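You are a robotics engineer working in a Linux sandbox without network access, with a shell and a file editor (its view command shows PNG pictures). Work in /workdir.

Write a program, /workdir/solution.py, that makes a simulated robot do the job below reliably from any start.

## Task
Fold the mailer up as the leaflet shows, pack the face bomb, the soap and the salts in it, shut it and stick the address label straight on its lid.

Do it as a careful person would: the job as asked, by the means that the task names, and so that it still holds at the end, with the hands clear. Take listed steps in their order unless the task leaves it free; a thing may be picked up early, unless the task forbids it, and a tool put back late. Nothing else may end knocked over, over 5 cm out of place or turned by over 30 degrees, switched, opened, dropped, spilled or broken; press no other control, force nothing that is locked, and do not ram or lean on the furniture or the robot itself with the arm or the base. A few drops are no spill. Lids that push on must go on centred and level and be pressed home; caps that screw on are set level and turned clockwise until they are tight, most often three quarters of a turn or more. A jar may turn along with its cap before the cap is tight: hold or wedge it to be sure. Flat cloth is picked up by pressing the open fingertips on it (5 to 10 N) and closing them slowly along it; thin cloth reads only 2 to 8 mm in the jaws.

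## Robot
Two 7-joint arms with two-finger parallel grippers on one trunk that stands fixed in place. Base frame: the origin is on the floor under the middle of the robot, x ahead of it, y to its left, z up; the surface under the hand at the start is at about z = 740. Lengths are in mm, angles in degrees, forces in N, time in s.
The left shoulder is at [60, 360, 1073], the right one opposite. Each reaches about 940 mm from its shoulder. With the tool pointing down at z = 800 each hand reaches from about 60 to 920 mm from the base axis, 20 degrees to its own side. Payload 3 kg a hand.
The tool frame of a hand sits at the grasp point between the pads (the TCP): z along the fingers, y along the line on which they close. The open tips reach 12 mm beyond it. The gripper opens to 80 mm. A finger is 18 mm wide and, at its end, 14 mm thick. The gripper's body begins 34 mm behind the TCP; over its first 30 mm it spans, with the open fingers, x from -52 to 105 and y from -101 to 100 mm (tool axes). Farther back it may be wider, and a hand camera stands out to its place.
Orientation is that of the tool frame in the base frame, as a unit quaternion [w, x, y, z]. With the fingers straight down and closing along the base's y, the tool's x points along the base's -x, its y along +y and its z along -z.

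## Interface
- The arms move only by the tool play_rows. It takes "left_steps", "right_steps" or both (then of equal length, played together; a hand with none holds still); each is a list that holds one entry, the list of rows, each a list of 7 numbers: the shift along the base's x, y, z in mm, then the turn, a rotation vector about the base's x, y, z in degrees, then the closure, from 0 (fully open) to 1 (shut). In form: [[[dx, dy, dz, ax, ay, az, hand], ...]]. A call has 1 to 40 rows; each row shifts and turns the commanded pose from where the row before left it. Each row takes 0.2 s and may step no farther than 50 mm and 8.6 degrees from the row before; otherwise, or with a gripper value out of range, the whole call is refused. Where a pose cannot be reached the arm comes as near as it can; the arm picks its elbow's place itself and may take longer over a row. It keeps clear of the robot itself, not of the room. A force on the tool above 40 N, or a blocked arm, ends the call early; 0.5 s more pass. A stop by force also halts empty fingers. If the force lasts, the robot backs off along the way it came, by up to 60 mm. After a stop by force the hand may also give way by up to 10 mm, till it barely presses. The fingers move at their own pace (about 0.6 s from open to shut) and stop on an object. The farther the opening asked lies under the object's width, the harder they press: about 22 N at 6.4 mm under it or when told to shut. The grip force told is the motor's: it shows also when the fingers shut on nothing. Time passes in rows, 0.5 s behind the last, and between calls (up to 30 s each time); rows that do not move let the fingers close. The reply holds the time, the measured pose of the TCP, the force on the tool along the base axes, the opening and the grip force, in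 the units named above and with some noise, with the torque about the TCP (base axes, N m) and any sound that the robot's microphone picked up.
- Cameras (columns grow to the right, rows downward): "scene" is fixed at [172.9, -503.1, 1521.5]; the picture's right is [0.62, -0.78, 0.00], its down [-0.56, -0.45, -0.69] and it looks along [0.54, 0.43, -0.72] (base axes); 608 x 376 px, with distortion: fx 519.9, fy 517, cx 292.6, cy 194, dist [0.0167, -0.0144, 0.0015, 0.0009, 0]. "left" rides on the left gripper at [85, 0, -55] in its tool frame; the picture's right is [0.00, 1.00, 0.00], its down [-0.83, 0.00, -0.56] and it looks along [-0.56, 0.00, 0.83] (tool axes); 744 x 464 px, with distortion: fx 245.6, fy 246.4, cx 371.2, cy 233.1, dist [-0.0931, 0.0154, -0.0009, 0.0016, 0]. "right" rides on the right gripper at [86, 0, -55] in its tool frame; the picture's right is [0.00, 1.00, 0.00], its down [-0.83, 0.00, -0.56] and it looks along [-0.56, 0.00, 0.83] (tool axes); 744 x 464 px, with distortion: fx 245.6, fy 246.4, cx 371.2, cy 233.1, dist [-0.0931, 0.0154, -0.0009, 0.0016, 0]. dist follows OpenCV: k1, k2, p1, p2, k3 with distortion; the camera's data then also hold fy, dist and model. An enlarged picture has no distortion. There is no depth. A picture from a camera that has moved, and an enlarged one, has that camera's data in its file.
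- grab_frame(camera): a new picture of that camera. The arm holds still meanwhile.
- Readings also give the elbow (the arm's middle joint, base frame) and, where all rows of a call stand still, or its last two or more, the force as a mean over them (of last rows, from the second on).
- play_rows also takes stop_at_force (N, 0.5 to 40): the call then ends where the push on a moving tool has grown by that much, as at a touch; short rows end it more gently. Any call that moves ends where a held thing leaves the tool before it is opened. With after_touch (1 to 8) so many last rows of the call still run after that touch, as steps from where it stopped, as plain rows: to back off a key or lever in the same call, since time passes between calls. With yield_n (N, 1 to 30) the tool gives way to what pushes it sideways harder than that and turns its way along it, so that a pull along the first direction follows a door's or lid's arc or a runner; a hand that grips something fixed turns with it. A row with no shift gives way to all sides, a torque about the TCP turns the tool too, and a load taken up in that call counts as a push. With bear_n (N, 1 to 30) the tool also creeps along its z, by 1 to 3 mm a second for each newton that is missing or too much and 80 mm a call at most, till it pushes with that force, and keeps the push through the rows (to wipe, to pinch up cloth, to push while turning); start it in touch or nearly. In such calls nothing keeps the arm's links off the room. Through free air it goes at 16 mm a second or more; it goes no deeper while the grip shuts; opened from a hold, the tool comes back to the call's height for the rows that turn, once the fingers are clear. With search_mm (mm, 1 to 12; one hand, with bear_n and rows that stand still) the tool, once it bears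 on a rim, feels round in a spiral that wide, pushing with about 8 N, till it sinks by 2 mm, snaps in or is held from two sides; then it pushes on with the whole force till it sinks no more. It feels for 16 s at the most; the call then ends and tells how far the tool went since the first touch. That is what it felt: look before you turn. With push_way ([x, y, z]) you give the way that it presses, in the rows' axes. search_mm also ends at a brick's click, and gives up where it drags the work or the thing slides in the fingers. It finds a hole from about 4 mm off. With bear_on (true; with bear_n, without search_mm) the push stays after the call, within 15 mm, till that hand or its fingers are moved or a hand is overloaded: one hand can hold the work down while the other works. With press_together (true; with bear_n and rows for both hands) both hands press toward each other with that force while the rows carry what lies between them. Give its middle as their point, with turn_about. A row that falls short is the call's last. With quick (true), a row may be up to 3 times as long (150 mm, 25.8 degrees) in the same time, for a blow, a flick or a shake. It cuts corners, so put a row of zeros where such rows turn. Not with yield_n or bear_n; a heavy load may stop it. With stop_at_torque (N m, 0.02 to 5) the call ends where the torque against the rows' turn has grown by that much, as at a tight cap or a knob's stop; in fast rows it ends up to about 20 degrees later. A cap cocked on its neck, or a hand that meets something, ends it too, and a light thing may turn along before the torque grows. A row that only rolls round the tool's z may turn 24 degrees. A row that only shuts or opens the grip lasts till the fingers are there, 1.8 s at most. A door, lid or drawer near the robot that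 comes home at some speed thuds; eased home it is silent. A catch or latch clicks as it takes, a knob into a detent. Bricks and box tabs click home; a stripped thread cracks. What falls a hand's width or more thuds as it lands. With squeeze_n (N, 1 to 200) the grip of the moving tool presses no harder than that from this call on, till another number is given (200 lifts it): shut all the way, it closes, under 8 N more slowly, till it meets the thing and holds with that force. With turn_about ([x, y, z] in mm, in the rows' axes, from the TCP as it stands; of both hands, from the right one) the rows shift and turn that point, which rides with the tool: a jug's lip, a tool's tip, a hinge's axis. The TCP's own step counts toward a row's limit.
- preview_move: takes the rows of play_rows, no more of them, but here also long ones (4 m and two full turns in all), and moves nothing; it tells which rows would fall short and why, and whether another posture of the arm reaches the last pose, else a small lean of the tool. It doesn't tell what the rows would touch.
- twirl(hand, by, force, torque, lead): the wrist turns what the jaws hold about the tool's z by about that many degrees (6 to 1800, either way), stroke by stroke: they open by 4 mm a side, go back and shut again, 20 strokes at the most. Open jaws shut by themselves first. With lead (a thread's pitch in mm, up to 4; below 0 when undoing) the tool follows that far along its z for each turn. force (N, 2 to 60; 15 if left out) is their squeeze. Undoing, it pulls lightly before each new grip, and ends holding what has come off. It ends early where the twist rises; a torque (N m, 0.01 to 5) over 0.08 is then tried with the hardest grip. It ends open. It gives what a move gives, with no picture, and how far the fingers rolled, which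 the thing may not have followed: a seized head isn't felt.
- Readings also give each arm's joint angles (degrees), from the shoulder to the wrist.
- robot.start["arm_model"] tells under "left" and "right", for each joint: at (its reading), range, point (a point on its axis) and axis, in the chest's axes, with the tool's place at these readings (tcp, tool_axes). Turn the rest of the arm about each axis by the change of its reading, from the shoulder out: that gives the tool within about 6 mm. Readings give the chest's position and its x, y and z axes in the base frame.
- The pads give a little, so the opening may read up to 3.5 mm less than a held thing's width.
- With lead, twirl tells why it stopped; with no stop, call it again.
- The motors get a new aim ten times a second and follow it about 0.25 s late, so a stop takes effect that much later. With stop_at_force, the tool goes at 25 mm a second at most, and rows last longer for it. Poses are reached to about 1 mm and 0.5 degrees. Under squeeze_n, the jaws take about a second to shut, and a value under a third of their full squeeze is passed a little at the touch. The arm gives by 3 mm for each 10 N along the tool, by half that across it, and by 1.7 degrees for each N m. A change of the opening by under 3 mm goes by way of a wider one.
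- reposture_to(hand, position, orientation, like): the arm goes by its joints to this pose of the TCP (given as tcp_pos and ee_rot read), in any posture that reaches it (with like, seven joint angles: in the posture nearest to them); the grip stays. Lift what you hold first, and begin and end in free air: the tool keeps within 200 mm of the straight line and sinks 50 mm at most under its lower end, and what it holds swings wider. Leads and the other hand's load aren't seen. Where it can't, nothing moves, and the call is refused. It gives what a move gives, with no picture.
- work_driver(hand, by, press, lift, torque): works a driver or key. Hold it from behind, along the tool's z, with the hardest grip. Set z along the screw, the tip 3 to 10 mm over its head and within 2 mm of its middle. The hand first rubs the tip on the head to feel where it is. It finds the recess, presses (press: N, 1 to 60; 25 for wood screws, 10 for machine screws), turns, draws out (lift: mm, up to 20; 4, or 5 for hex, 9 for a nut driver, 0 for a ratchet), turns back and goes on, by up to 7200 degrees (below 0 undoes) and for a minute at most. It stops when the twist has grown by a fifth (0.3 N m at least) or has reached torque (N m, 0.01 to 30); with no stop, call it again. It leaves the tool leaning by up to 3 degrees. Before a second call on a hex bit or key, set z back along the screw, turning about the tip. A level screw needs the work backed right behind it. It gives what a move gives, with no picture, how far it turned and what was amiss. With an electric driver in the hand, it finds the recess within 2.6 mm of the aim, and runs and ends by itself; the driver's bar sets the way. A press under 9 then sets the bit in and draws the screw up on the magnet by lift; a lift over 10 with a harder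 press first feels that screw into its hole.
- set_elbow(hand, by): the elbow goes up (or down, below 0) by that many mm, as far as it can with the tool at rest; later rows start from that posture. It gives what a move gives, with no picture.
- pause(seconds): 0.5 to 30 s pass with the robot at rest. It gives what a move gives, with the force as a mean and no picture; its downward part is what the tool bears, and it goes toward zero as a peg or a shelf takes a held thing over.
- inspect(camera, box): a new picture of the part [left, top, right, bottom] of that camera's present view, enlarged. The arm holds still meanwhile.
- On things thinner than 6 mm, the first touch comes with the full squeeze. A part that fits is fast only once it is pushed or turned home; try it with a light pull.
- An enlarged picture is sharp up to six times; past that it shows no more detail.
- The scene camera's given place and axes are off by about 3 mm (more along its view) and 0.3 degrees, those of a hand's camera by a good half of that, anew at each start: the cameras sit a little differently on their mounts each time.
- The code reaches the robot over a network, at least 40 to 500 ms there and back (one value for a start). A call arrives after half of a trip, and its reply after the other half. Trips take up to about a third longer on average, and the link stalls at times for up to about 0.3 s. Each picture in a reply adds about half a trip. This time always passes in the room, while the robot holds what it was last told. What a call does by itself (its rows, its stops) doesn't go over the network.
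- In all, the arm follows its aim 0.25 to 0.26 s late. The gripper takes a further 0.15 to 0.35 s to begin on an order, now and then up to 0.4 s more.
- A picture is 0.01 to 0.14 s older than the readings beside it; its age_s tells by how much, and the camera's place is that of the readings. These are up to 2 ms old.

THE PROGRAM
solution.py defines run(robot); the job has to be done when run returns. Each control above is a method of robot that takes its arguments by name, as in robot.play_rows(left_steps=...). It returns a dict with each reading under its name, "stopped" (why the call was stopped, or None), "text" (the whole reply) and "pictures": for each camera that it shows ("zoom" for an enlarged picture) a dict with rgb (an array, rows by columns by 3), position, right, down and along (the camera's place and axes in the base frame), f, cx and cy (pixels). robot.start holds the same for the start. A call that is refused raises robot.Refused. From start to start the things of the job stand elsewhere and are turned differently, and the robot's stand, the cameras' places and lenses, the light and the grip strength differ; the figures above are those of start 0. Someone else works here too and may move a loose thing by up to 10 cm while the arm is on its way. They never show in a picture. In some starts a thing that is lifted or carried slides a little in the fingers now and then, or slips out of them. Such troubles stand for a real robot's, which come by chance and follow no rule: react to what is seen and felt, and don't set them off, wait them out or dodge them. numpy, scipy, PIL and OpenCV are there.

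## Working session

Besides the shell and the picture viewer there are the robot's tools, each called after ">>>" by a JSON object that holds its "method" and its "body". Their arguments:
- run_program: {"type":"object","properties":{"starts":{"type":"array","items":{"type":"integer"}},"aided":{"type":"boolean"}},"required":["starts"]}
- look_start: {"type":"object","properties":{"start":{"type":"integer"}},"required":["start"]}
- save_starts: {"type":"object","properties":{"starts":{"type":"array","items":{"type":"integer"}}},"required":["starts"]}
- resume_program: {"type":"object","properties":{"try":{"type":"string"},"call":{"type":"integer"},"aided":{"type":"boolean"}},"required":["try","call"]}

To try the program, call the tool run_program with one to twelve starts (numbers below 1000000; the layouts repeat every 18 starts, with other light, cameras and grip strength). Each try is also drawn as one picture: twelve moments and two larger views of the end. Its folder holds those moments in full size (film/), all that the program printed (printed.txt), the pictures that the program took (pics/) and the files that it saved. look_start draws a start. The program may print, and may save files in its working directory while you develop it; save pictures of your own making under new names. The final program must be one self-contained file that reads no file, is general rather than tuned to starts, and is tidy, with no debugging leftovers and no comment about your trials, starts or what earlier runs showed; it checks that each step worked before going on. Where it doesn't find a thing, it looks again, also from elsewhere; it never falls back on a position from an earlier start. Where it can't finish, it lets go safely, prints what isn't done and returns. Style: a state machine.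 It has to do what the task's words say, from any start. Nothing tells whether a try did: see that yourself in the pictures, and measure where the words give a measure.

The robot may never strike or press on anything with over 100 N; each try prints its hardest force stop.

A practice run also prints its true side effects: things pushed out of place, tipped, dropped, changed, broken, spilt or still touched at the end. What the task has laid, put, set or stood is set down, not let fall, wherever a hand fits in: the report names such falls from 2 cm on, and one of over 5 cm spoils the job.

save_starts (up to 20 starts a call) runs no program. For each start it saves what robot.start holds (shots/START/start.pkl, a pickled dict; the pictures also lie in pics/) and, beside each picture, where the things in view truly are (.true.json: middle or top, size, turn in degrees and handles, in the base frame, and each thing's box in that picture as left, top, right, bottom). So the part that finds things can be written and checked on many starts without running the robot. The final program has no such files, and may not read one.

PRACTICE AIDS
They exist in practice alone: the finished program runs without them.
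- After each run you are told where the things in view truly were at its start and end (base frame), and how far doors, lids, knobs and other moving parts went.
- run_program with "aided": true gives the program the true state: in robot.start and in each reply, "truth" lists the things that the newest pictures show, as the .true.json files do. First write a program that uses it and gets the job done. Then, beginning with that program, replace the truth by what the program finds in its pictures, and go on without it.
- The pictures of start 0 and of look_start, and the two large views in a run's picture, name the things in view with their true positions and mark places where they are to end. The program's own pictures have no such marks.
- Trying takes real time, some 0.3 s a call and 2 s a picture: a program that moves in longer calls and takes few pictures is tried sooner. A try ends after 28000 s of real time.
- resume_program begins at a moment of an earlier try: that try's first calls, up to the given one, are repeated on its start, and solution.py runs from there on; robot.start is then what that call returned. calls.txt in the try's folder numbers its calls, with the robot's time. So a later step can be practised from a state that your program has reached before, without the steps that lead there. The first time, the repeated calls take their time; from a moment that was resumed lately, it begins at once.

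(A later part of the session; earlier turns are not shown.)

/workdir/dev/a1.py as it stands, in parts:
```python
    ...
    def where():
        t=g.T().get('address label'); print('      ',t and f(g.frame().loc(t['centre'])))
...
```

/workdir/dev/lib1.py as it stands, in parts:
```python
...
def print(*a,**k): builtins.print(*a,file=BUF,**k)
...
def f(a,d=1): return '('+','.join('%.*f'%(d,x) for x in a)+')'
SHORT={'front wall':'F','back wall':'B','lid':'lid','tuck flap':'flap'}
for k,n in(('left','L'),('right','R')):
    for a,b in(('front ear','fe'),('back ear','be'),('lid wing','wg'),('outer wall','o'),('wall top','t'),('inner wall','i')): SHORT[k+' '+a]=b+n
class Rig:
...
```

View /workdir/pics/m.png

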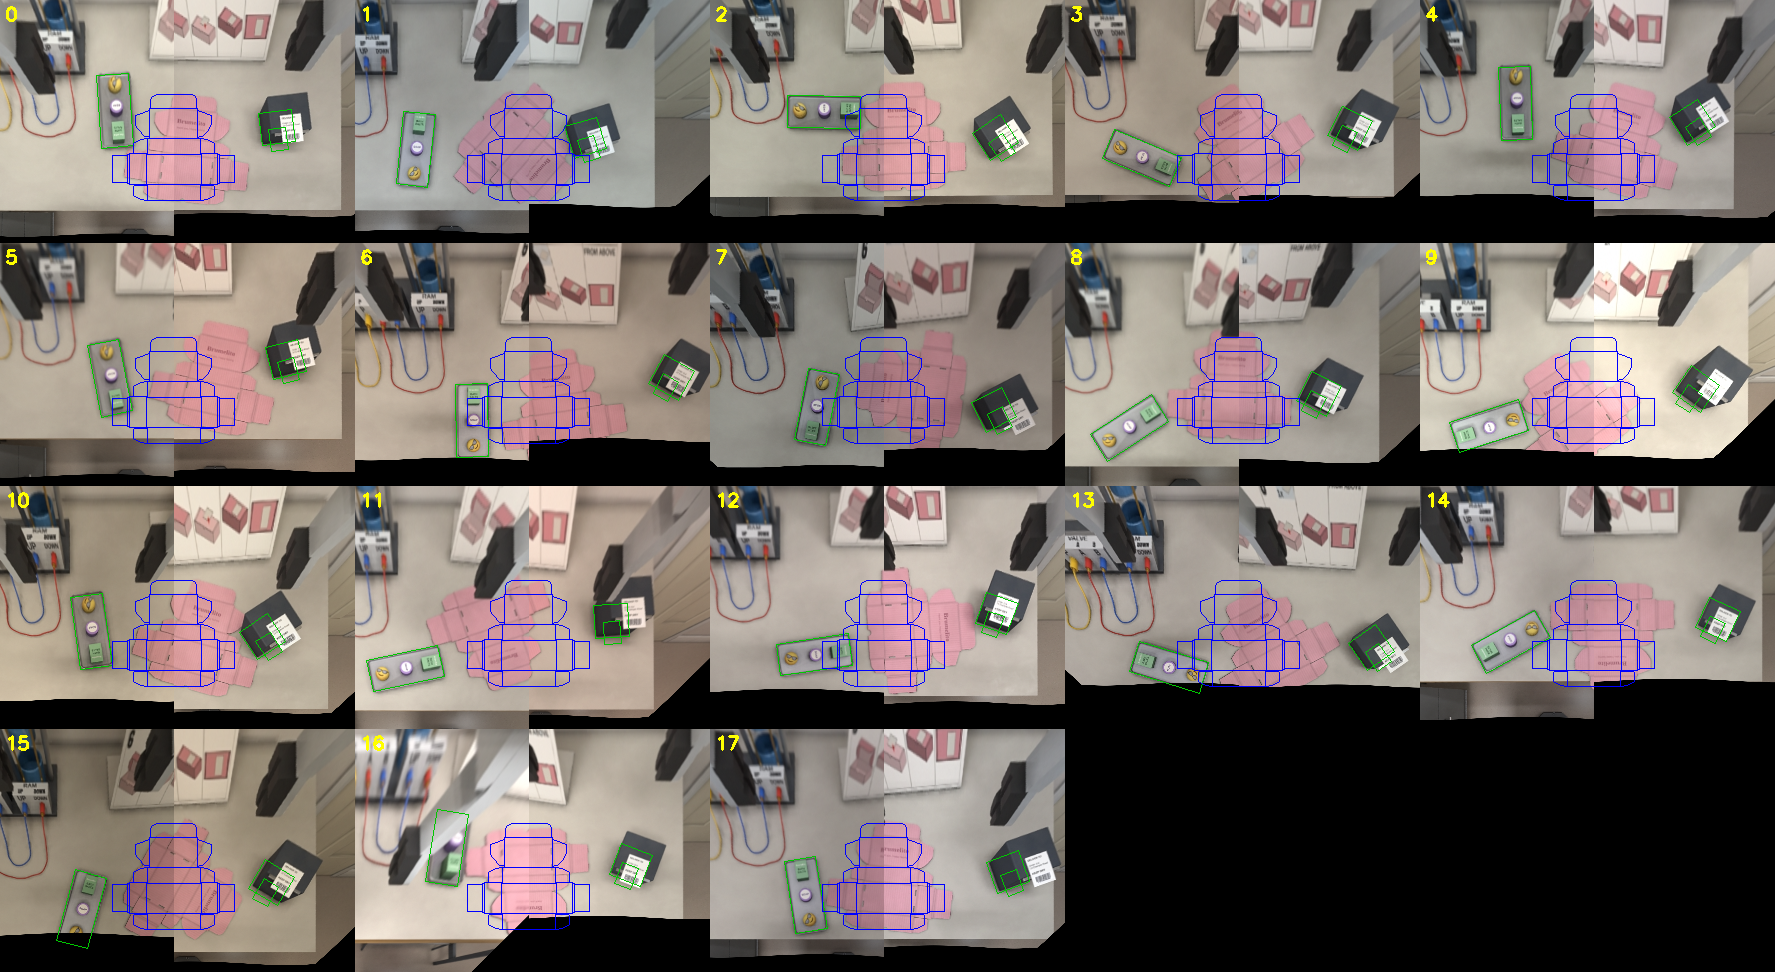

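```bash
cd /workdir
ls runs/041_start17/pics | head -60 | tr '\n' ' '; cat runs/041_start17/pics/0*_right.json | head -c 900; echo; python3 - <<'E'
import json,pickle
for i in range(18):
    d=json.load(open(f'/workdir/shots/{i}/pics/000_scene.true.json')); s=pickle.load(open(f'/workdir/shots/{i}/start.pkl','rb'))
    d=d if isinstance(d,list) else d['things']
    p=s['pictures']['left']
    print(i,[t['foot_top_z'] for t in d if t['name'] in('mailer','address label')],s['left_tcp_pos'],s['left_ee_rot'],s['right_tcp_pos'],s['chest position'],p['rgb'].shape,p['f'],p['dist'][:2])
print(s.keys(),p.keys())
E
cat dev/arm.py
```

```text
100_right.json 100_right.png 106_right.json 106_right.png 123_right.json 123_right.png 127_right.json 127_right.png 143_left.json 143_left.png 148_left.json 148_left.png 150_left.json 150_left.png 156_left.json 156_left.png 167_left.json 167_left.png 171_left.json 171_left.png 179_left.json 179_left.png 181_left.json 181_left.png 188_left.json 188_left.png 191_left.json 191_left.png 198_left.json 198_left.png 
0 [[740.0, 743.0], [814.0, 816.0]] [478.7, 211.9, 1046.6] [0.0, 0.0, 1.0, 0.0] [555.6, -177.1, 1066.5] [-0.0, 0.1, 1072.9] (464, 744, 3) 245.6 [-0.0931  0.0154]
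1 [[740.0, 743.0], [814.0, 816.0]] [496.4, 434.4, 1074.5] [0.0, 0.0, 1.0, 0.0] [590.9, -41.4, 1081.1] [0.1, -0.1, 1073.0] (464, 744, 3) 245.6 [-0.0931  0.0154]
2 [[740.0, 743.0], [814.0, 816.0]] [545.4, 196.6, 1029.7] [0.0, 0.0, 1.0, 0.0] [576.4, -311.4, 1013.4] [0.1, -0.0, 1072.9] (464, 744, 3) 245.6 [-0.0931  0.0154]
3 [[740.0, 743.0], [814.0, 816.0]] [588.1, 308.2, 1009.0] [0.0, 0.0, 1.0, 0.0] [609.4, -151.3, 1014.6] [0.0, 0.0, 1073.2] (464, 744, 3) 245.6 [-0.0931  0.0154]
4 [[740.0, 743.0], [814.0, 816.0]] [608.2, 319.2, 987.6] [0.0, 0.0, 1.0, 0.0] [540.7, -204.5, 1026.9] [0.0, 0.0, 1073.1] (464, 744, 3) 245.6 [-0.0931  0.0154]
5 [[740.0, 743.0], [814.0, 816.0]] [491.7, 238.7, 1074.1] [0.0, 0.0, 1.0, 0.0] [509.4, -223.2, 1065.0] [-0.1, 0.1, 1073.0] (464, 744, 3) 245.6 [-0.0931  0.0154]
6 [[740.0, 743.0], [814.0, 816.0]] [543.9, 244.4, 1038.7] [0.0, 0.0, 1.0, 0.0] [612.3, -284.0, 1037.5] [-0.0, -0.0, 1073.0] (464, 744, 3) 245.6 [-0.0931  0.0154]
7 [[740.0, 743.0], [814.0, 816.0]] [512.8, 191.9, 1022.3] [0.0, 0.001, 1.0, 0.0] [567.2, -222.8, 981.1] [-0.0, -0.1, 1073.0] (464, 744, 3) 245.6 [-0.0931  0.0154]
8 [[740.0, 743.0], [814.0, 816.0]] [440.3, 297.8, 1073.8] [0.0, 0.0, 1.0, 0.0] [545.7, -19.9, 1078.2] [0.2, 0.0, 1073.1] (464, 744, 3) 245.6 [-0.0931  0.0154]
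9 [[740.0, 743.0], [814.0, 816.0]] [583.6, 383.2, 1077.5] [0.0, 0.0, 1.0, 0.0] [544.4, -33.4, 1011.0] [0.1, 0.2, 1073.0] (464, 744, 3) 245.6 [-0.0931  0.0154]
10 [[740.0, 743.0], [814.0, 816.0]] [538.5, 311.6, 980.6] [0.0, 0.0, 1.0, 0.0] [497.6, -183.8, 996.1] [-0.1, 0.1, 1072.8] (464, 744, 3) 245.6 [-0.0931  0.0154]
11 [[740.0, 743.0], [814.0, 816.0]] [405.3, 424.6, 1062.1] [0.0, 0.0, 1.0, 0.0] [481.3, -61.2, 985.6] [-0.2, -0.1, 1072.9] (464, 744, 3) 245.6 [-0.0931  0.0154]
12 [[740.0, 743.0], [814.0, 816.0]] [593.0, 319.2, 1073.2] [0.0, 0.0, 1.0, 0.0] [537.8, -248.3, 1026.8] [-0.0, -0.0, 1072.9] (464, 744, 3) 245.6 [-0.0931  0.0154]
13 [[740.0, 743.0], [814.0, 816.0]] [598.8, 189.9, 998.2] [0.0, 0.0, 1.0, 0.0] [593.4, -352.8, 1000.8] [0.1, 0.1, 1073.0] (464, 744, 3) 245.6 [-0.0931  0.0154]
14 [[740.0, 743.0], [814.0, 816.0]] [492.8, 229.8, 1081.2] [0.0, 0.0, 1.0, 0.0] [626.6, -292.0, 1063.5] [0.1, -0.0, 1073.0] (464, 744, 3) 245.6 [-0.0931  0.0154]
15 [[740.0, 743.0], [814.0, 816.0]] [582.3, 362.3, 1049.2] [0.0, 0.0, 1.0, 0.0] [481.0, -66.2, 1046.4] [0.1, -0.1, 1073.0] (464, 744, 3) 245.6 [-0.0931  0.0154]
16 [[740.0, 743.0], [814.0, 816.0]] [333.0, 678.9, 982.6] [0.0, 0.0, 1.0, 0.0] [641.4, -249.7, 1035.4] [0.1, -0.0, 1073.2] (464, 744, 3) 245.6 [-0.0931  0.0154]
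17 [[740.0, 743.0], [814.0, 816.0]] [512.4, 224.9, 1075.2] [0.0, 0.0, 1.0, 0.0] [526.8, -182.5, 987.2] [-0.1, -0.0, 1073.1] (464, 744, 3) 245.6 [-0.0931  0.0154]
dict_keys(['stopped', 'text', 'clock', 'left_tcp_pos', 'left_ee_rot', 'left_force', 'left_torque', 'left_width', 'left_finger_force', 'left_joint angles', 'left_elbow', 'right_tcp_pos', 'right_ee_rot', 'right_force', 'right_torque', 'right_width', 'right_finger_force', 'right_joint angles', 'right_elbow', 'chest position', 'chest axes', 'pictures', 'arm_model']) dict_keys(['position', 'right', 'down', 'along', 'f', 'cx', 'cy', 'fy', 'dist', 'model', 'age_s', 'rgb'])
import pickle,numpy as np,glob
from scipy.spatial.transform import Rotation as Rot
S=pickle.load(open('/workdir/shots/17/start.pkl','rb')); AM=S['arm_model']
def fk(h,q):
    m=AM[h]; P=np.array(m['point']+[m['tcp']],float); A=np.array(m['axis'],float); T=np.array(m['tool_axes'],float)
    for i in range(7):
        R=Rot.from_rotvec(A[i]/np.linalg.norm(A[i])*np.radians(q[i]-m['at'][i])).as_matrix()
        P[i+1:]=(P[i+1:]-P[i])@R.T+P[i]; A[i+1:]=A[i+1:]@R.T; T=T@R.T
    return P+[0,0,1073],A,T
def segs(P):
    z=(P[7]-P[6])/100
    return {'upper':(P[1],P[3]),'fore':(P[3],P[4]),'l6':(P[4],P[6]-107*z),'l7':(P[6]-107*z,P[6]),'hand':(P[6],P[6]+50*z)}
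def dist(a,b):
    t=np.linspace(0,1,40)[:,None]; A=a[0]+t*(a[1]-a[0]); B=b[0]+t*(b[1]-b[0]); D=np.linalg.norm(A[:,None]-B[None],axis=2); i,j=np.unravel_index(D.argmin(),D.shape); return D.min(),i/39,j/39
if __name__=='__main__':
  for d in sorted(glob.glob('/workdir/runs/*')):
    try: log=pickle.load(open(d+'/S.pkl','rb'))['log']
    except Exception as e: continue
    best=None
    for e in log:
        if not isinstance(e,dict) or 'left_joint angles' not in e: continue
        a=segs(fk('left',e['left_joint angles'])[0]); b=segs(fk('right',e['right_joint angles'])[0])
        D=sorted((dist(a[i],b[j]),i,j) for i in a for j in b if 'hand' not in (i,j))
        s=' '.join('%s/%s=%.0f(%.1f,%.1f)'%(i,j,*x) for x,i,j in D[:4])
        if 'meet' in e['text']: print(d[-12:],'MEET',s)
        elif best is None or D[0][0][0]<best[0]: best=(D[0][0][0],s)
    if best and best[0]<220: print(d[-12:],'ok',best[1])
from scipy.optimize import least_squares
def ik0(h,p,R,fix=(4,0.)):
    q0=np.array(AM[h]['at'],float); free=[i for i in range(7) if i!=fix[0]]
    def res(x):
        q=q0.copy(); q[free]=x; q[fix[0]]=fix[1]; P,A,T=fk(h,q)
        return np.r_[P[7]-p,200*(T[2]-R[:,2]),.001*(x-q0[free])]
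    s=least_squares(res,q0[free]+[0,30,0,0,-20,0]); q=q0.copy(); q[free]=s.x; q[fix[0]]=fix[1]
    return q,np.linalg.norm(s.fun[:6])cat: 'runs/041_start17/pics/0*_right.json': No such file or directory
```

```bash
mkdir -p /workdir/src; cd /workdir/src; cat > s1_geometry.py <<'E'
"""Fold a mailer, pack three goods in it, shut it and stick the address label on its lid.

Lengths are in mm, angles in degrees, forces in N. Places on the mailer are given as (u, v, z):
from the middle of its base toward its right wall, toward its lid, and up from the table.
"""
import re
from collections import namedtuple
from itertools import product

import cv2
import numpy as np
from scipy.optimize import least_squares
from scipy.spatial.transform import Rotation

L, R = "left", "right"
HANDS = (L, R)
OTHER = {L: R, R: L}
SIDE = {L: -1, R: 1}
TABLE = 740.0
SHOULDER = {L: (60.0, 360.0), R: (60.0, -360.0)}

# Points on the end of the fingers, in tool axes. The toe is on the camera's side.
TIP, TOE, HEEL = (0, 0, 12.2), (8.7, 0, 12.2), (-8.7, 0, 12.2)
FINGER = 14.0


class Trouble(Exception):
    """A step did not go as planned."""


# ------------------------------------------------------------------------------ geometry

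def vec(*values):
    return np.array(values, float)


def sin(angle):
    return np.sin(np.radians(angle))


def cos(angle):
    return np.cos(np.radians(angle))


def bearing(x, y):
    return np.degrees(np.arctan2(y, x))


def wrap(angle, period=360):
    return (angle + period / 2) % period - period / 2


def unit(vectors):
    return vectors / (np.linalg.norm(vectors, axis=-1, keepdims=True) + 1e-9)


def dot(a, b):
    return (a * b).sum(-1)


X, Y, Z = np.eye(3)


def rot(axis, angle=1.0):
    return cv2.Rodrigues(np.radians(angle) * np.asarray(axis, float))[0]


def turn_between(a, b):
    """The rotation vector, in degrees, from pose a to pose b."""
    return np.degrees(Rotation.from_matrix(b.axes @ a.axes.T).as_rotvec())


def rectangle(u0, u1, v0, v1):
    return [(u0, v0), (u1, v0), (u1, v1), (u0, v1)]


class Pose(namedtuple("Pose", "place axes width")):
    """Where a hand's TCP is, how the tool is turned and how far the jaws are open."""

    def by(self, shift):
        return self._replace(place=self.place + shift)

    def up(self, height):
        return self.by(height * Z)

    def grip(self, width):
        return self._replace(width=width)

    def turned(self, about, axis, angle):
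        turn = rot(axis, angle)
        return Pose(about + turn @ (self.place - about), turn @ self.axes, self.width)

    def point(self, local):
        return np.asarray(local) @ self.axes.T + self.place


class Frame:
    """Level axes on the table. With side -1, all that is given in them is mirrored in u."""

    def __init__(self, x, y, yaw, side=1):
        self.origin, self.yaw, self.side = vec(x, y, TABLE), yaw, side
        self.axes = rot(Z, yaw)

    def shift(self, u, v, z=0):
        return self.axes @ vec(self.side * u, v, z)

    def point(self, u, v, z=0):
        return self.origin + self.shift(u, v, z)

    def local(self, point):
        return (point - self.origin) @ self.axes

    def __call__(self, u, v, z, head=-90, pitch=0, roll=0, width=0, at=TIP):
        """The pose that brings the tool's point `at` to (u, v, z).

        head is the side that the camera is on, counted from +u. pitch leans the wrist toward
        the camera, roll toward the side 90 degrees anticlockwise from it.
        """
        if self.side < 0:
            head, roll, at = 180 - head, -roll, vec(1, -1, 1) * at
        axes = rot(Z, self.yaw + head) @ rot(Y, pitch) @ rot(X, 180 - roll)
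        return Pose(self.point(u, v, z) - axes @ vec(*at), axes, width)


ROOM = Frame(0, 0, 0)


def hand_parts(width):
    """The corners of the convex parts of a hand, in tool axes."""
    ring = [(55 * cos(a), 55 * sin(a), z) for a in range(0, 360, 45) for z in (-110, -270)]
    parts = [product((-22, 22), (-101, 101), (-34, -100)), product((-52, -30), (-17, 17), (-45, -80)),
             product((80, 112), (-13, 13), (-52, -82)), ring]
    finger = ((0, 12.2), (FINGER, 12.2), (26, -34), (0, -34))
    parts += [[(x, side * (width / 2 + y), z) for x in (-9, 9) for y, z in finger] for side in (-1, 1)]
    return [vec(*part) for part in parts]


# ------------------------------------------------------------------------------ the mailer

# A panel hangs on its parent by a crease that lies `at` along `out` in the flat blank.
Panel = namedtuple("Panel", "parent out at outline")
CARD = 3.0
LID_HINGE, LID_LENGTH = vec(54, 59.5), 104.5


def cut_blank():
    """The mailer's panels, each with its outline in the flat blank, anticlockwise."""
    def mirrored(outline, su, sv=1):
        return [(su * u, sv * v) for u, v in outline][::su * sv]

    flap = [(82.5, 216.5), (82.5, 248), (77, 262), (62.5, 268)]
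    ear = [(95, 57), (141, 57), (145, 61), (144.5, 94), (119, 108), (95, 110)]
    wing = [(87, 115), (95, 116), (103, 119), (111, 125), (120, 134), (129, 147), (136, 159),
            (136, 193), (87, 210)]
    inner = [(163, -51.5), (219, -48.3), (219, 48.3), (163, 51.5)]
    panels = {"base": Panel(None, None, 0, rectangle(-98.2, 98.2, -54, 54)),
              "front wall": Panel("base", -Y, 54, rectangle(-95, 95, -112, -54)),
              "back wall": Panel("base", Y, 54, rectangle(-95, 95, 54, 112)),
              "lid": Panel("back wall", Y, 112, rectangle(-87, 87, 112, 216.5)),
              "flap": Panel("lid", Y, 216.5, flap + mirrored(flap, -1))}
    for name, side in SIDE.items():
        for part, parent, at, outline in (
                ("front ear", "front wall", 95, mirrored(ear, 1, -1)),
                ("back ear", "back wall", 95, ear),
                ("wing", "lid", 87, wing),
                ("outer wall", "base", 98.2, rectangle(98.2, 156.2, -55.5, 55.5)),
                ("wall top", name + " outer wall", 156.2, rectangle(156.2, 163, -51.5, 51.5)),
                ("inner wall", name + " wall top", 163, inner)):
            panels[f"{name} {part}"] = Panel(parent, side * X, at, mirrored(outline, side))
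    return panels


PANELS = cut_blank()
NAMES = list(PANELS)


def borders(outline):
    """The outward normals of a convex outline's sides, and their distances from the origin."""
    corners = vec(*outline)
    normals = unit((np.roll(corners, -1, 0) - corners) @ [[0, -1], [1, 0]])
    return normals, dot(normals, corners)


BORDERS = [borders(panel.outline) for panel in PANELS.values()]


def outside(border, points):
    """How far points lie outside a convex outline; below 0 within it."""
    return (points[..., :2] @ border[0].T - border[1]).max(-1)


def sample_rims(step=4.0):
    """Points along all cut edges and creases: panel, place, outward normal, whether it is cut."""
    rows = []
    for index, panel in enumerate(PANELS.values()):
        corners = vec(*panel.outline)
        for a, b, normal in zip(corners, np.roll(corners, -1, 0), BORDERS[index][0]):
            count = int(np.linalg.norm(b - a) / step)
            for place in (a + (b - a) * (k + 0.5) / count for k in range(count)):
                joins = [i for i, border in enumerate(BORDERS) if outside(border, place + normal / 2) < 0]
                if not joins or joins[0] < index:
                    rows.append((index, (*place, 0), (*normal, 0), not joins))
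    return [np.array(column) for column in zip(*rows)]


RIM_PANEL, RIM_PLACE, RIM_NORMAL, RIM_CUT = sample_rims()


class Mailer(dict):
    """The mailer's place (x, y, yaw) and the angle of each crease, by its panel's name."""

    def __missing__(self, name):
        return 0.0

    def changed(self, values):
        return Mailer({**self, **dict(values)})

    def frame(self, hand=R):
        """Its axes, mirrored for the left hand, so that +u is on that hand's side."""
        return Frame(self["x"], self["y"], self["yaw"], SIDE[hand])

    def panels(self):
        """For each panel, the turn and the shift that take it from the flat blank into the room."""
        frame = self.frame()
        placed = {"base": (frame.axes, frame.point(0, 0, CARD / 2))}
        for name in NAMES[1:]:
            parent, out, at, _ = PANELS[name]
            turn, shift = placed[parent]
            folded = turn @ rot((out[1], -out[0], 0), self[name])
            placed[name] = folded, shift + (turn - folded) @ out * at
        return [np.array(column) for column in zip(*placed.values())]

    def point(self, name, u, v):
        """Where a panel's point (u, v) of the flat blank is now, in the mailer's axes."""
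        turn, shift = (column[NAMES.index(name)] for column in self.panels())
        return self.frame().local(turn @ vec(u, v, 0) + shift)


E
cat > s2_vision.py <<'E'
# ------------------------------------------------------------------------------ seeing

class View:
    """A picture with its camera. mount corrects the camera: a shift and a turn in its own axes."""

    def __init__(self, picture, mount, hands=()):
        self.picture, self.mount = picture, mount
        self.focus = vec(picture["f"], picture.get("fy", picture["f"]))
        self.middle = vec(picture["cx"], picture["cy"])
        self.lens = vec(*picture.get("dist", np.zeros(5)))
        rgb = cv2.GaussianBlur(np.float32(picture["rgb"]), (0, 0), 0.7)
        dull = rgb[(rgb.min(2) > 0.75 * rgb.max(2)) & (rgb.min(2) > 50)]
        cast = np.median(dull / dull.mean(1, keepdims=True), 0) if len(dull) else np.ones(3)
        self.rgb = rgb / np.float32(cast)
        red, green, blue = self.rgb.transpose(2, 0, 1)
        self.light = self.rgb.mean(2)
        self.pink = red - green + np.minimum(blue - green, 2 * (red - blue)) / 2
        self.hidden = np.zeros_like(self.light)
        for pose in hands:
            for part in hand_parts(pose.width):
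                self.hide(pose.point(part))

    def camera(self):
        """The camera's place, and its axes as columns."""
        axes = vec(*(self.picture[key] for key in ("right", "down", "along"))).T
        return self.picture["position"] + axes @ self.mount[:3], axes @ rot(self.mount[3:])

    def project(self, points):
        """Pixels of points; far outside the picture for those that are out of sight."""
        eye, axes = self.camera()
        local = (points - eye) @ axes
        x, y = np.moveaxis(local[..., :2] / np.maximum(local[..., 2:], 1), -1, 0)
        k1, k2, p1, p2, k3 = self.lens
        r2 = np.minimum(x * x + y * y, 6)
        radial = 1 + r2 * (k1 + r2 * (k2 + r2 * k3)) + (r2 < 6) * 2 * (p1 * y + p2 * x)
        return np.stack([x * radial + p2 * r2, y * radial + p1 * r2], -1) * self.focus + self.middle

    def hide(self, corners):
        """Mark what a convex body covers as not to be trusted."""
        eye, axes = self.camera()
        share = np.linspace(0, 1, 5)[:, None, None, None]
        points = (corners * share + corners[:, None] * (1 - share)).reshape(-1, 3)
        points = points[unit(points - eye) @ axes[:, 2] > 0.3]
        if len(points):
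            hull = cv2.convexHull(np.int32(self.project(points)))
            cv2.fillConvexPoly(self.hidden, hull, 1)
            cv2.polylines(self.hidden, [hull], True, 1, 9)

    @staticmethod
    def sample(image, pixels, beyond=0):
        return cv2.remap(image, np.float32(pixels), None, cv2.INTER_LINEAR, borderValue=beyond)


def rim_points(mailer):
    """All rim points in the room, with their outward normals and those of their panels."""
    turns, shifts = (column[RIM_PANEL] for column in mailer.panels())
    return dot(turns, RIM_PLACE[:, None]) + shifts, dot(turns, RIM_NORMAL[:, None]), turns[:, :, 2]


def first_hit(mailer, eye, rays, margin):
    """How far each ray from the eye runs before it meets each panel; panels by rays."""
    lengths = []
    for turn, shift, border in zip(*mailer.panels(), BORDERS):
        start, way = (eye - shift) @ turn, rays @ turn
        length = -start[2] / (way[:, 2] + 1e-9)
        meets = (length > 0) & (outside(border, start + way * length[:, None]) < margin)
        lengths.append(np.where(meets, length, np.inf))
    return np.array(lengths)


Edges = namedtuple("Edges", "rim offset pixel across found")


def find_edges(view, mailer, reach):
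    """Look for the rims that should show, up to `reach` pixels from where the model has them.

    A rim shows as a step in pinkness where it stands against the room. Against another panel,
    a cut edge shows as a thin line that is not pink.
    """
    eye, _ = view.camera()
    points, outward, face = rim_points(mailer)
    rays, distance = unit(points - eye), np.linalg.norm(points - eye, axis=1)
    aside = unit(np.cross(np.cross(face, outward), rays))
    aside *= np.sign(dot(aside, outward))[:, None]
    hits = first_hit(mailer, eye, rays, 2.0)
    hits[RIM_PANEL, np.arange(len(rays))] = np.inf
    step = np.isinf(first_hit(mailer, eye, unit(points + 5 * aside - eye), 1.5).min(0))
    line = RIM_CUT & ~step & (dot(outward, rays) < -0.55) & (points[:, 2] > TABLE + 8)
    shows = (hits.min(0) > distance - 3) & (line | step & (np.abs(dot(face, rays)) > 0.15))
    near_face = -np.sign(dot(face, rays))[:, None] * face
    offset = np.where(RIM_CUT[:, None], near_face, aside) * step[:, None] * CARD / 2
    pixel = view.project(points + offset)
    along = unit(view.project(points + offset + np.cross(face, outward)) - pixel)
    across = along @ [[0, -1], [1, 0]]
    across *= np.sign(dot(across, view.project(points + offset + aside) - pixel))[:, None]
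    rim = np.flatnonzero(shows & (view.sample(view.hidden, pixel[None], 1)[0] < 0.5))
    offset, pixel, along, across, step = (a[rim] for a in (offset, pixel, along, across, step))
    if not len(rim):
        return Edges(rim, offset, pixel, across, step)

    wide, rows = 7, np.arange(len(rim))
    shifts = np.arange(-2 * reach - wide, 2 * reach + wide + 1) / 2
    grid = pixel[:, None] + across[:, None] * shifts[:, None]
    pink = np.mean([view.sample(view.pink, grid + k * along[:, None]) for k in (-1.5, 0, 1.5)], 0)

    def beside(k, profile=pink):
        return profile[:, wide + k:len(shifts) - wide + k]

    response = np.where(step[:, None], beside(-3) - beside(3),
                        np.minimum(beside(-wide), beside(wide)) - (beside(-1) + beside(1)) / 2)
    best = response.argmax(1)
    inner = beside(-wide)[rows, best]
    found = ((inner > 0.16 * beside(-wide, view.sample(view.light, grid))[rows, best] + 2)
             & (response[rows, best] > np.where(step, 0.4, 0.3) * inner)
             & (best > 0) & (best < 4 * reach))
    return Edges(rim, offset, pixel + across * shifts[wide + best][:, None], across, found)


def agreement(views, mailer, reach=3):
    """Rim points found less half of those missed."""
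    found = np.concatenate([find_edges(view, mailer, reach).found for view in views])
    return found.sum() - 0.5 * (~found).sum()


def share_found(views, mailer, names=NAMES):
    """The share of these panels' rims that shows where the model has it."""
    edges = [find_edges(view, mailer, 3) for view in views]
    panels = [NAMES.index(name) for name in names]
    found = np.concatenate([e.found[np.isin(RIM_PANEL[e.rim], panels)] for e in edges])
    return found.sum() / (len(found) + 2)


def refine(views, mailer, free, mounts=(), reaches=(10, 5, 3)):
    """Fit the named values of the mailer, and the given camera mounts in place, to the views."""
    mount_spread = np.tile((2, 2, 3, 0.2, 0.2, 0.2), len(mounts))
    first = vec(*(mailer[name] for name in free))

    def misfit(values):
        for mount, new in zip(mounts, values[len(free):].reshape(-1, 6)):
            mount[:] = new
        points = rim_points(mailer.changed(zip(free, values)))[0]
        gaps = [dot(view.project(points[e.rim] + e.offset) - e.pixel, e.across)[e.found]
                for view, e in zip(views, edges)]
        return np.concatenate(gaps + [(values[:len(free)] - first) / 10, values[len(free):] / mount_spread])

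    values = np.concatenate([first, *mounts])
    for reach in reaches:
        edges = [find_edges(view, mailer, reach) for view in views]
        values = least_squares(misfit, values, loss="cauchy", f_scale=reach / 4, max_nfev=12).x
        misfit(values)
        mailer = mailer.changed(zip(free, values))
    return mailer


E
cat > tv.py <<'E'
"""dev helpers for vision tests"""
import pickle,glob,time
for f in('s1_geometry','s2_vision'): exec(open('/workdir/src/%s.py'%f).read())
np.set_printoptions(precision=1,suppress=True,linewidth=170)
exec(open('/workdir/src/d_truth.py').read())
def pose_of(r,h):
    q=r[h+'_ee_rot']; return Pose(vec(*r[h+'_tcp_pos']),Rotation.from_quat([*q[1:],q[0]]).as_matrix(),r[h+'_width'])
def draw(view,m,reach=3,sc=1.5):
    im=cv2.resize(view.picture['rgb'][...,::-1],None,fx=sc,fy=sc,interpolation=cv2.INTER_CUBIC)
    hid=cv2.resize(view.hidden,None,fx=sc,fy=sc)>.5; im[hid]=im[hid]*.7+vec(60,0,0)
    e=find_edges(view,m,reach); P=view.project(rim_points(m)[0][e.rim]+e.offset)
    for p,ok in zip(P,e.found): cv2.circle(im,tuple(np.int32(((p+.5)*sc-.5)*16)),20,(0,255,0) if ok else (255,0,0),-1,cv2.LINE_AA,4)
    return im
def sheet(ims,cols,name='/workdir/pics/m.png'):
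    h=max(i.shape[0] for i in ims); w=max(i.shape[1] for i in ims); out=np.zeros((h*-(-len(ims)//cols),w*cols,3),np.uint8)
    for k,i in enumerate(ims): out[k//cols*h:k//cols*h+i.shape[0],k%cols*w:k%cols*w+i.shape[1]]=i
    cv2.imwrite(name,out)
E
cat > d_truth.py <<'E'
def true_mailer(truth,m):
    T={t['name'][7:].replace('tuck ','').replace('lid wing','wing'):t for t in truth or [] if t['name'].startswith('mailer')}
    m=m.changed({n:t['now'] for n,t in T.items() if 'now' in t})
    if '' in T: m=m.changed({'x':T['']['centre'][0],'y':T['']['centre'][1],'yaw':m['yaw']+wrap(T['']['yaw']-m['yaw'])})
    piv=[n for n in T if 'pivot' in T[n] and 'ear' not in n and 'wing' not in n and (PANELS[n].parent=='base' or PANELS[n].parent in T and PANELS[PANELS[n].parent].parent in list(T)+['base'])]
    def res(x):
        k=m.changed(zip(('x','y','yaw'),x)); Rs,ts=k.panels()
        r=[(Rs[NAMES.index(n)]@(PANELS[n].out*PANELS[n].at)+ts[NAMES.index(n)]-T[n]['pivot'])[:2] for n in piv]
        return np.concatenate(r+[(x-[m['x'],m['y'],m['yaw']])*(1 if '' in T else .01)])
    return m.changed(zip(('x','y','yaw'),least_squares(res,[m['x'],m['y'],m['yaw']]).x))
E
cat > t1.py <<'E'
from tv import *
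ims=[]
box={n:90 for n in NAMES if 'wall' in n or 'ear' in n}
for run,name,base in((63,'g60',{}),(41,'e',{'front wall':87,'back wall':85,**{n:90 for n in box if 'right' in n}}),(41,'box salts',box),(53,'g1right',box),(60,'c0',box),(60,'c2',{**box,'left wing':91,'right wing':91})):
    S=pickle.load(open(glob.glob(f'/workdir/runs/{run:03d}_*/S.pkl')[0],'rb')); p=S['S'][name]; m=Mailer(base)
    for e in S['log']:
        m=true_mailer(e.get('truth'),m)
        if e.get('n')==p['read'].get('n'): break
    t=time.time(); v=View(p,np.zeros(6),[pose_of(p['last'],h) for h in HANDS]); t1=time.time()
    k=refine([v],m,['x','y','yaw']); t2=time.time(); a=agreement([v],k)
    print(run,name,[round(k[n]-m[n],1) for n in('x','y','yaw')],round(share_found([v],k),2),a,'%.2f %.2f %.3f'%(t1-t,t2-t1,time.time()-t2))
    ims.append(draw(v,k,sc=1.25))
sheet(ims,2); print({k:v for k,v in p.items() if k in('position','right','down')})
E
python3 t1.py
```

```text
63 g60 [np.float64(-0.7), np.float64(6.0), np.float64(-0.6)] 0.63 28.5 0.07 0.05 0.007
41 e [np.float64(-1.5), np.float64(0.2), np.float64(0.3)] 0.89 173.5 0.07 0.05 0.008
41 box salts [np.float64(-1.6), np.float64(-0.0), np.float64(-0.0)] 0.9 202.5 0.06 0.04 0.008
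53 g1right [np.float64(2.1), np.float64(-0.1), np.float64(-0.6)] 0.9 90.0 0.06 0.05 0.007
60 c0 [np.float64(-1.4), np.float64(0.8), np.float64(-0.2)] 0.75 80.5 0.06 0.05 0.008
60 c2 [np.float64(-2.0), np.float64(-0.3), np.float64(-0.1)] 0.89 95.0 0.06 0.05 0.008
{'position': array([332.7,   3.5, 859.5]), 'right': array([0., 1., 0.]), 'down': array([ 0.6, -0. ,  0.8])}
```

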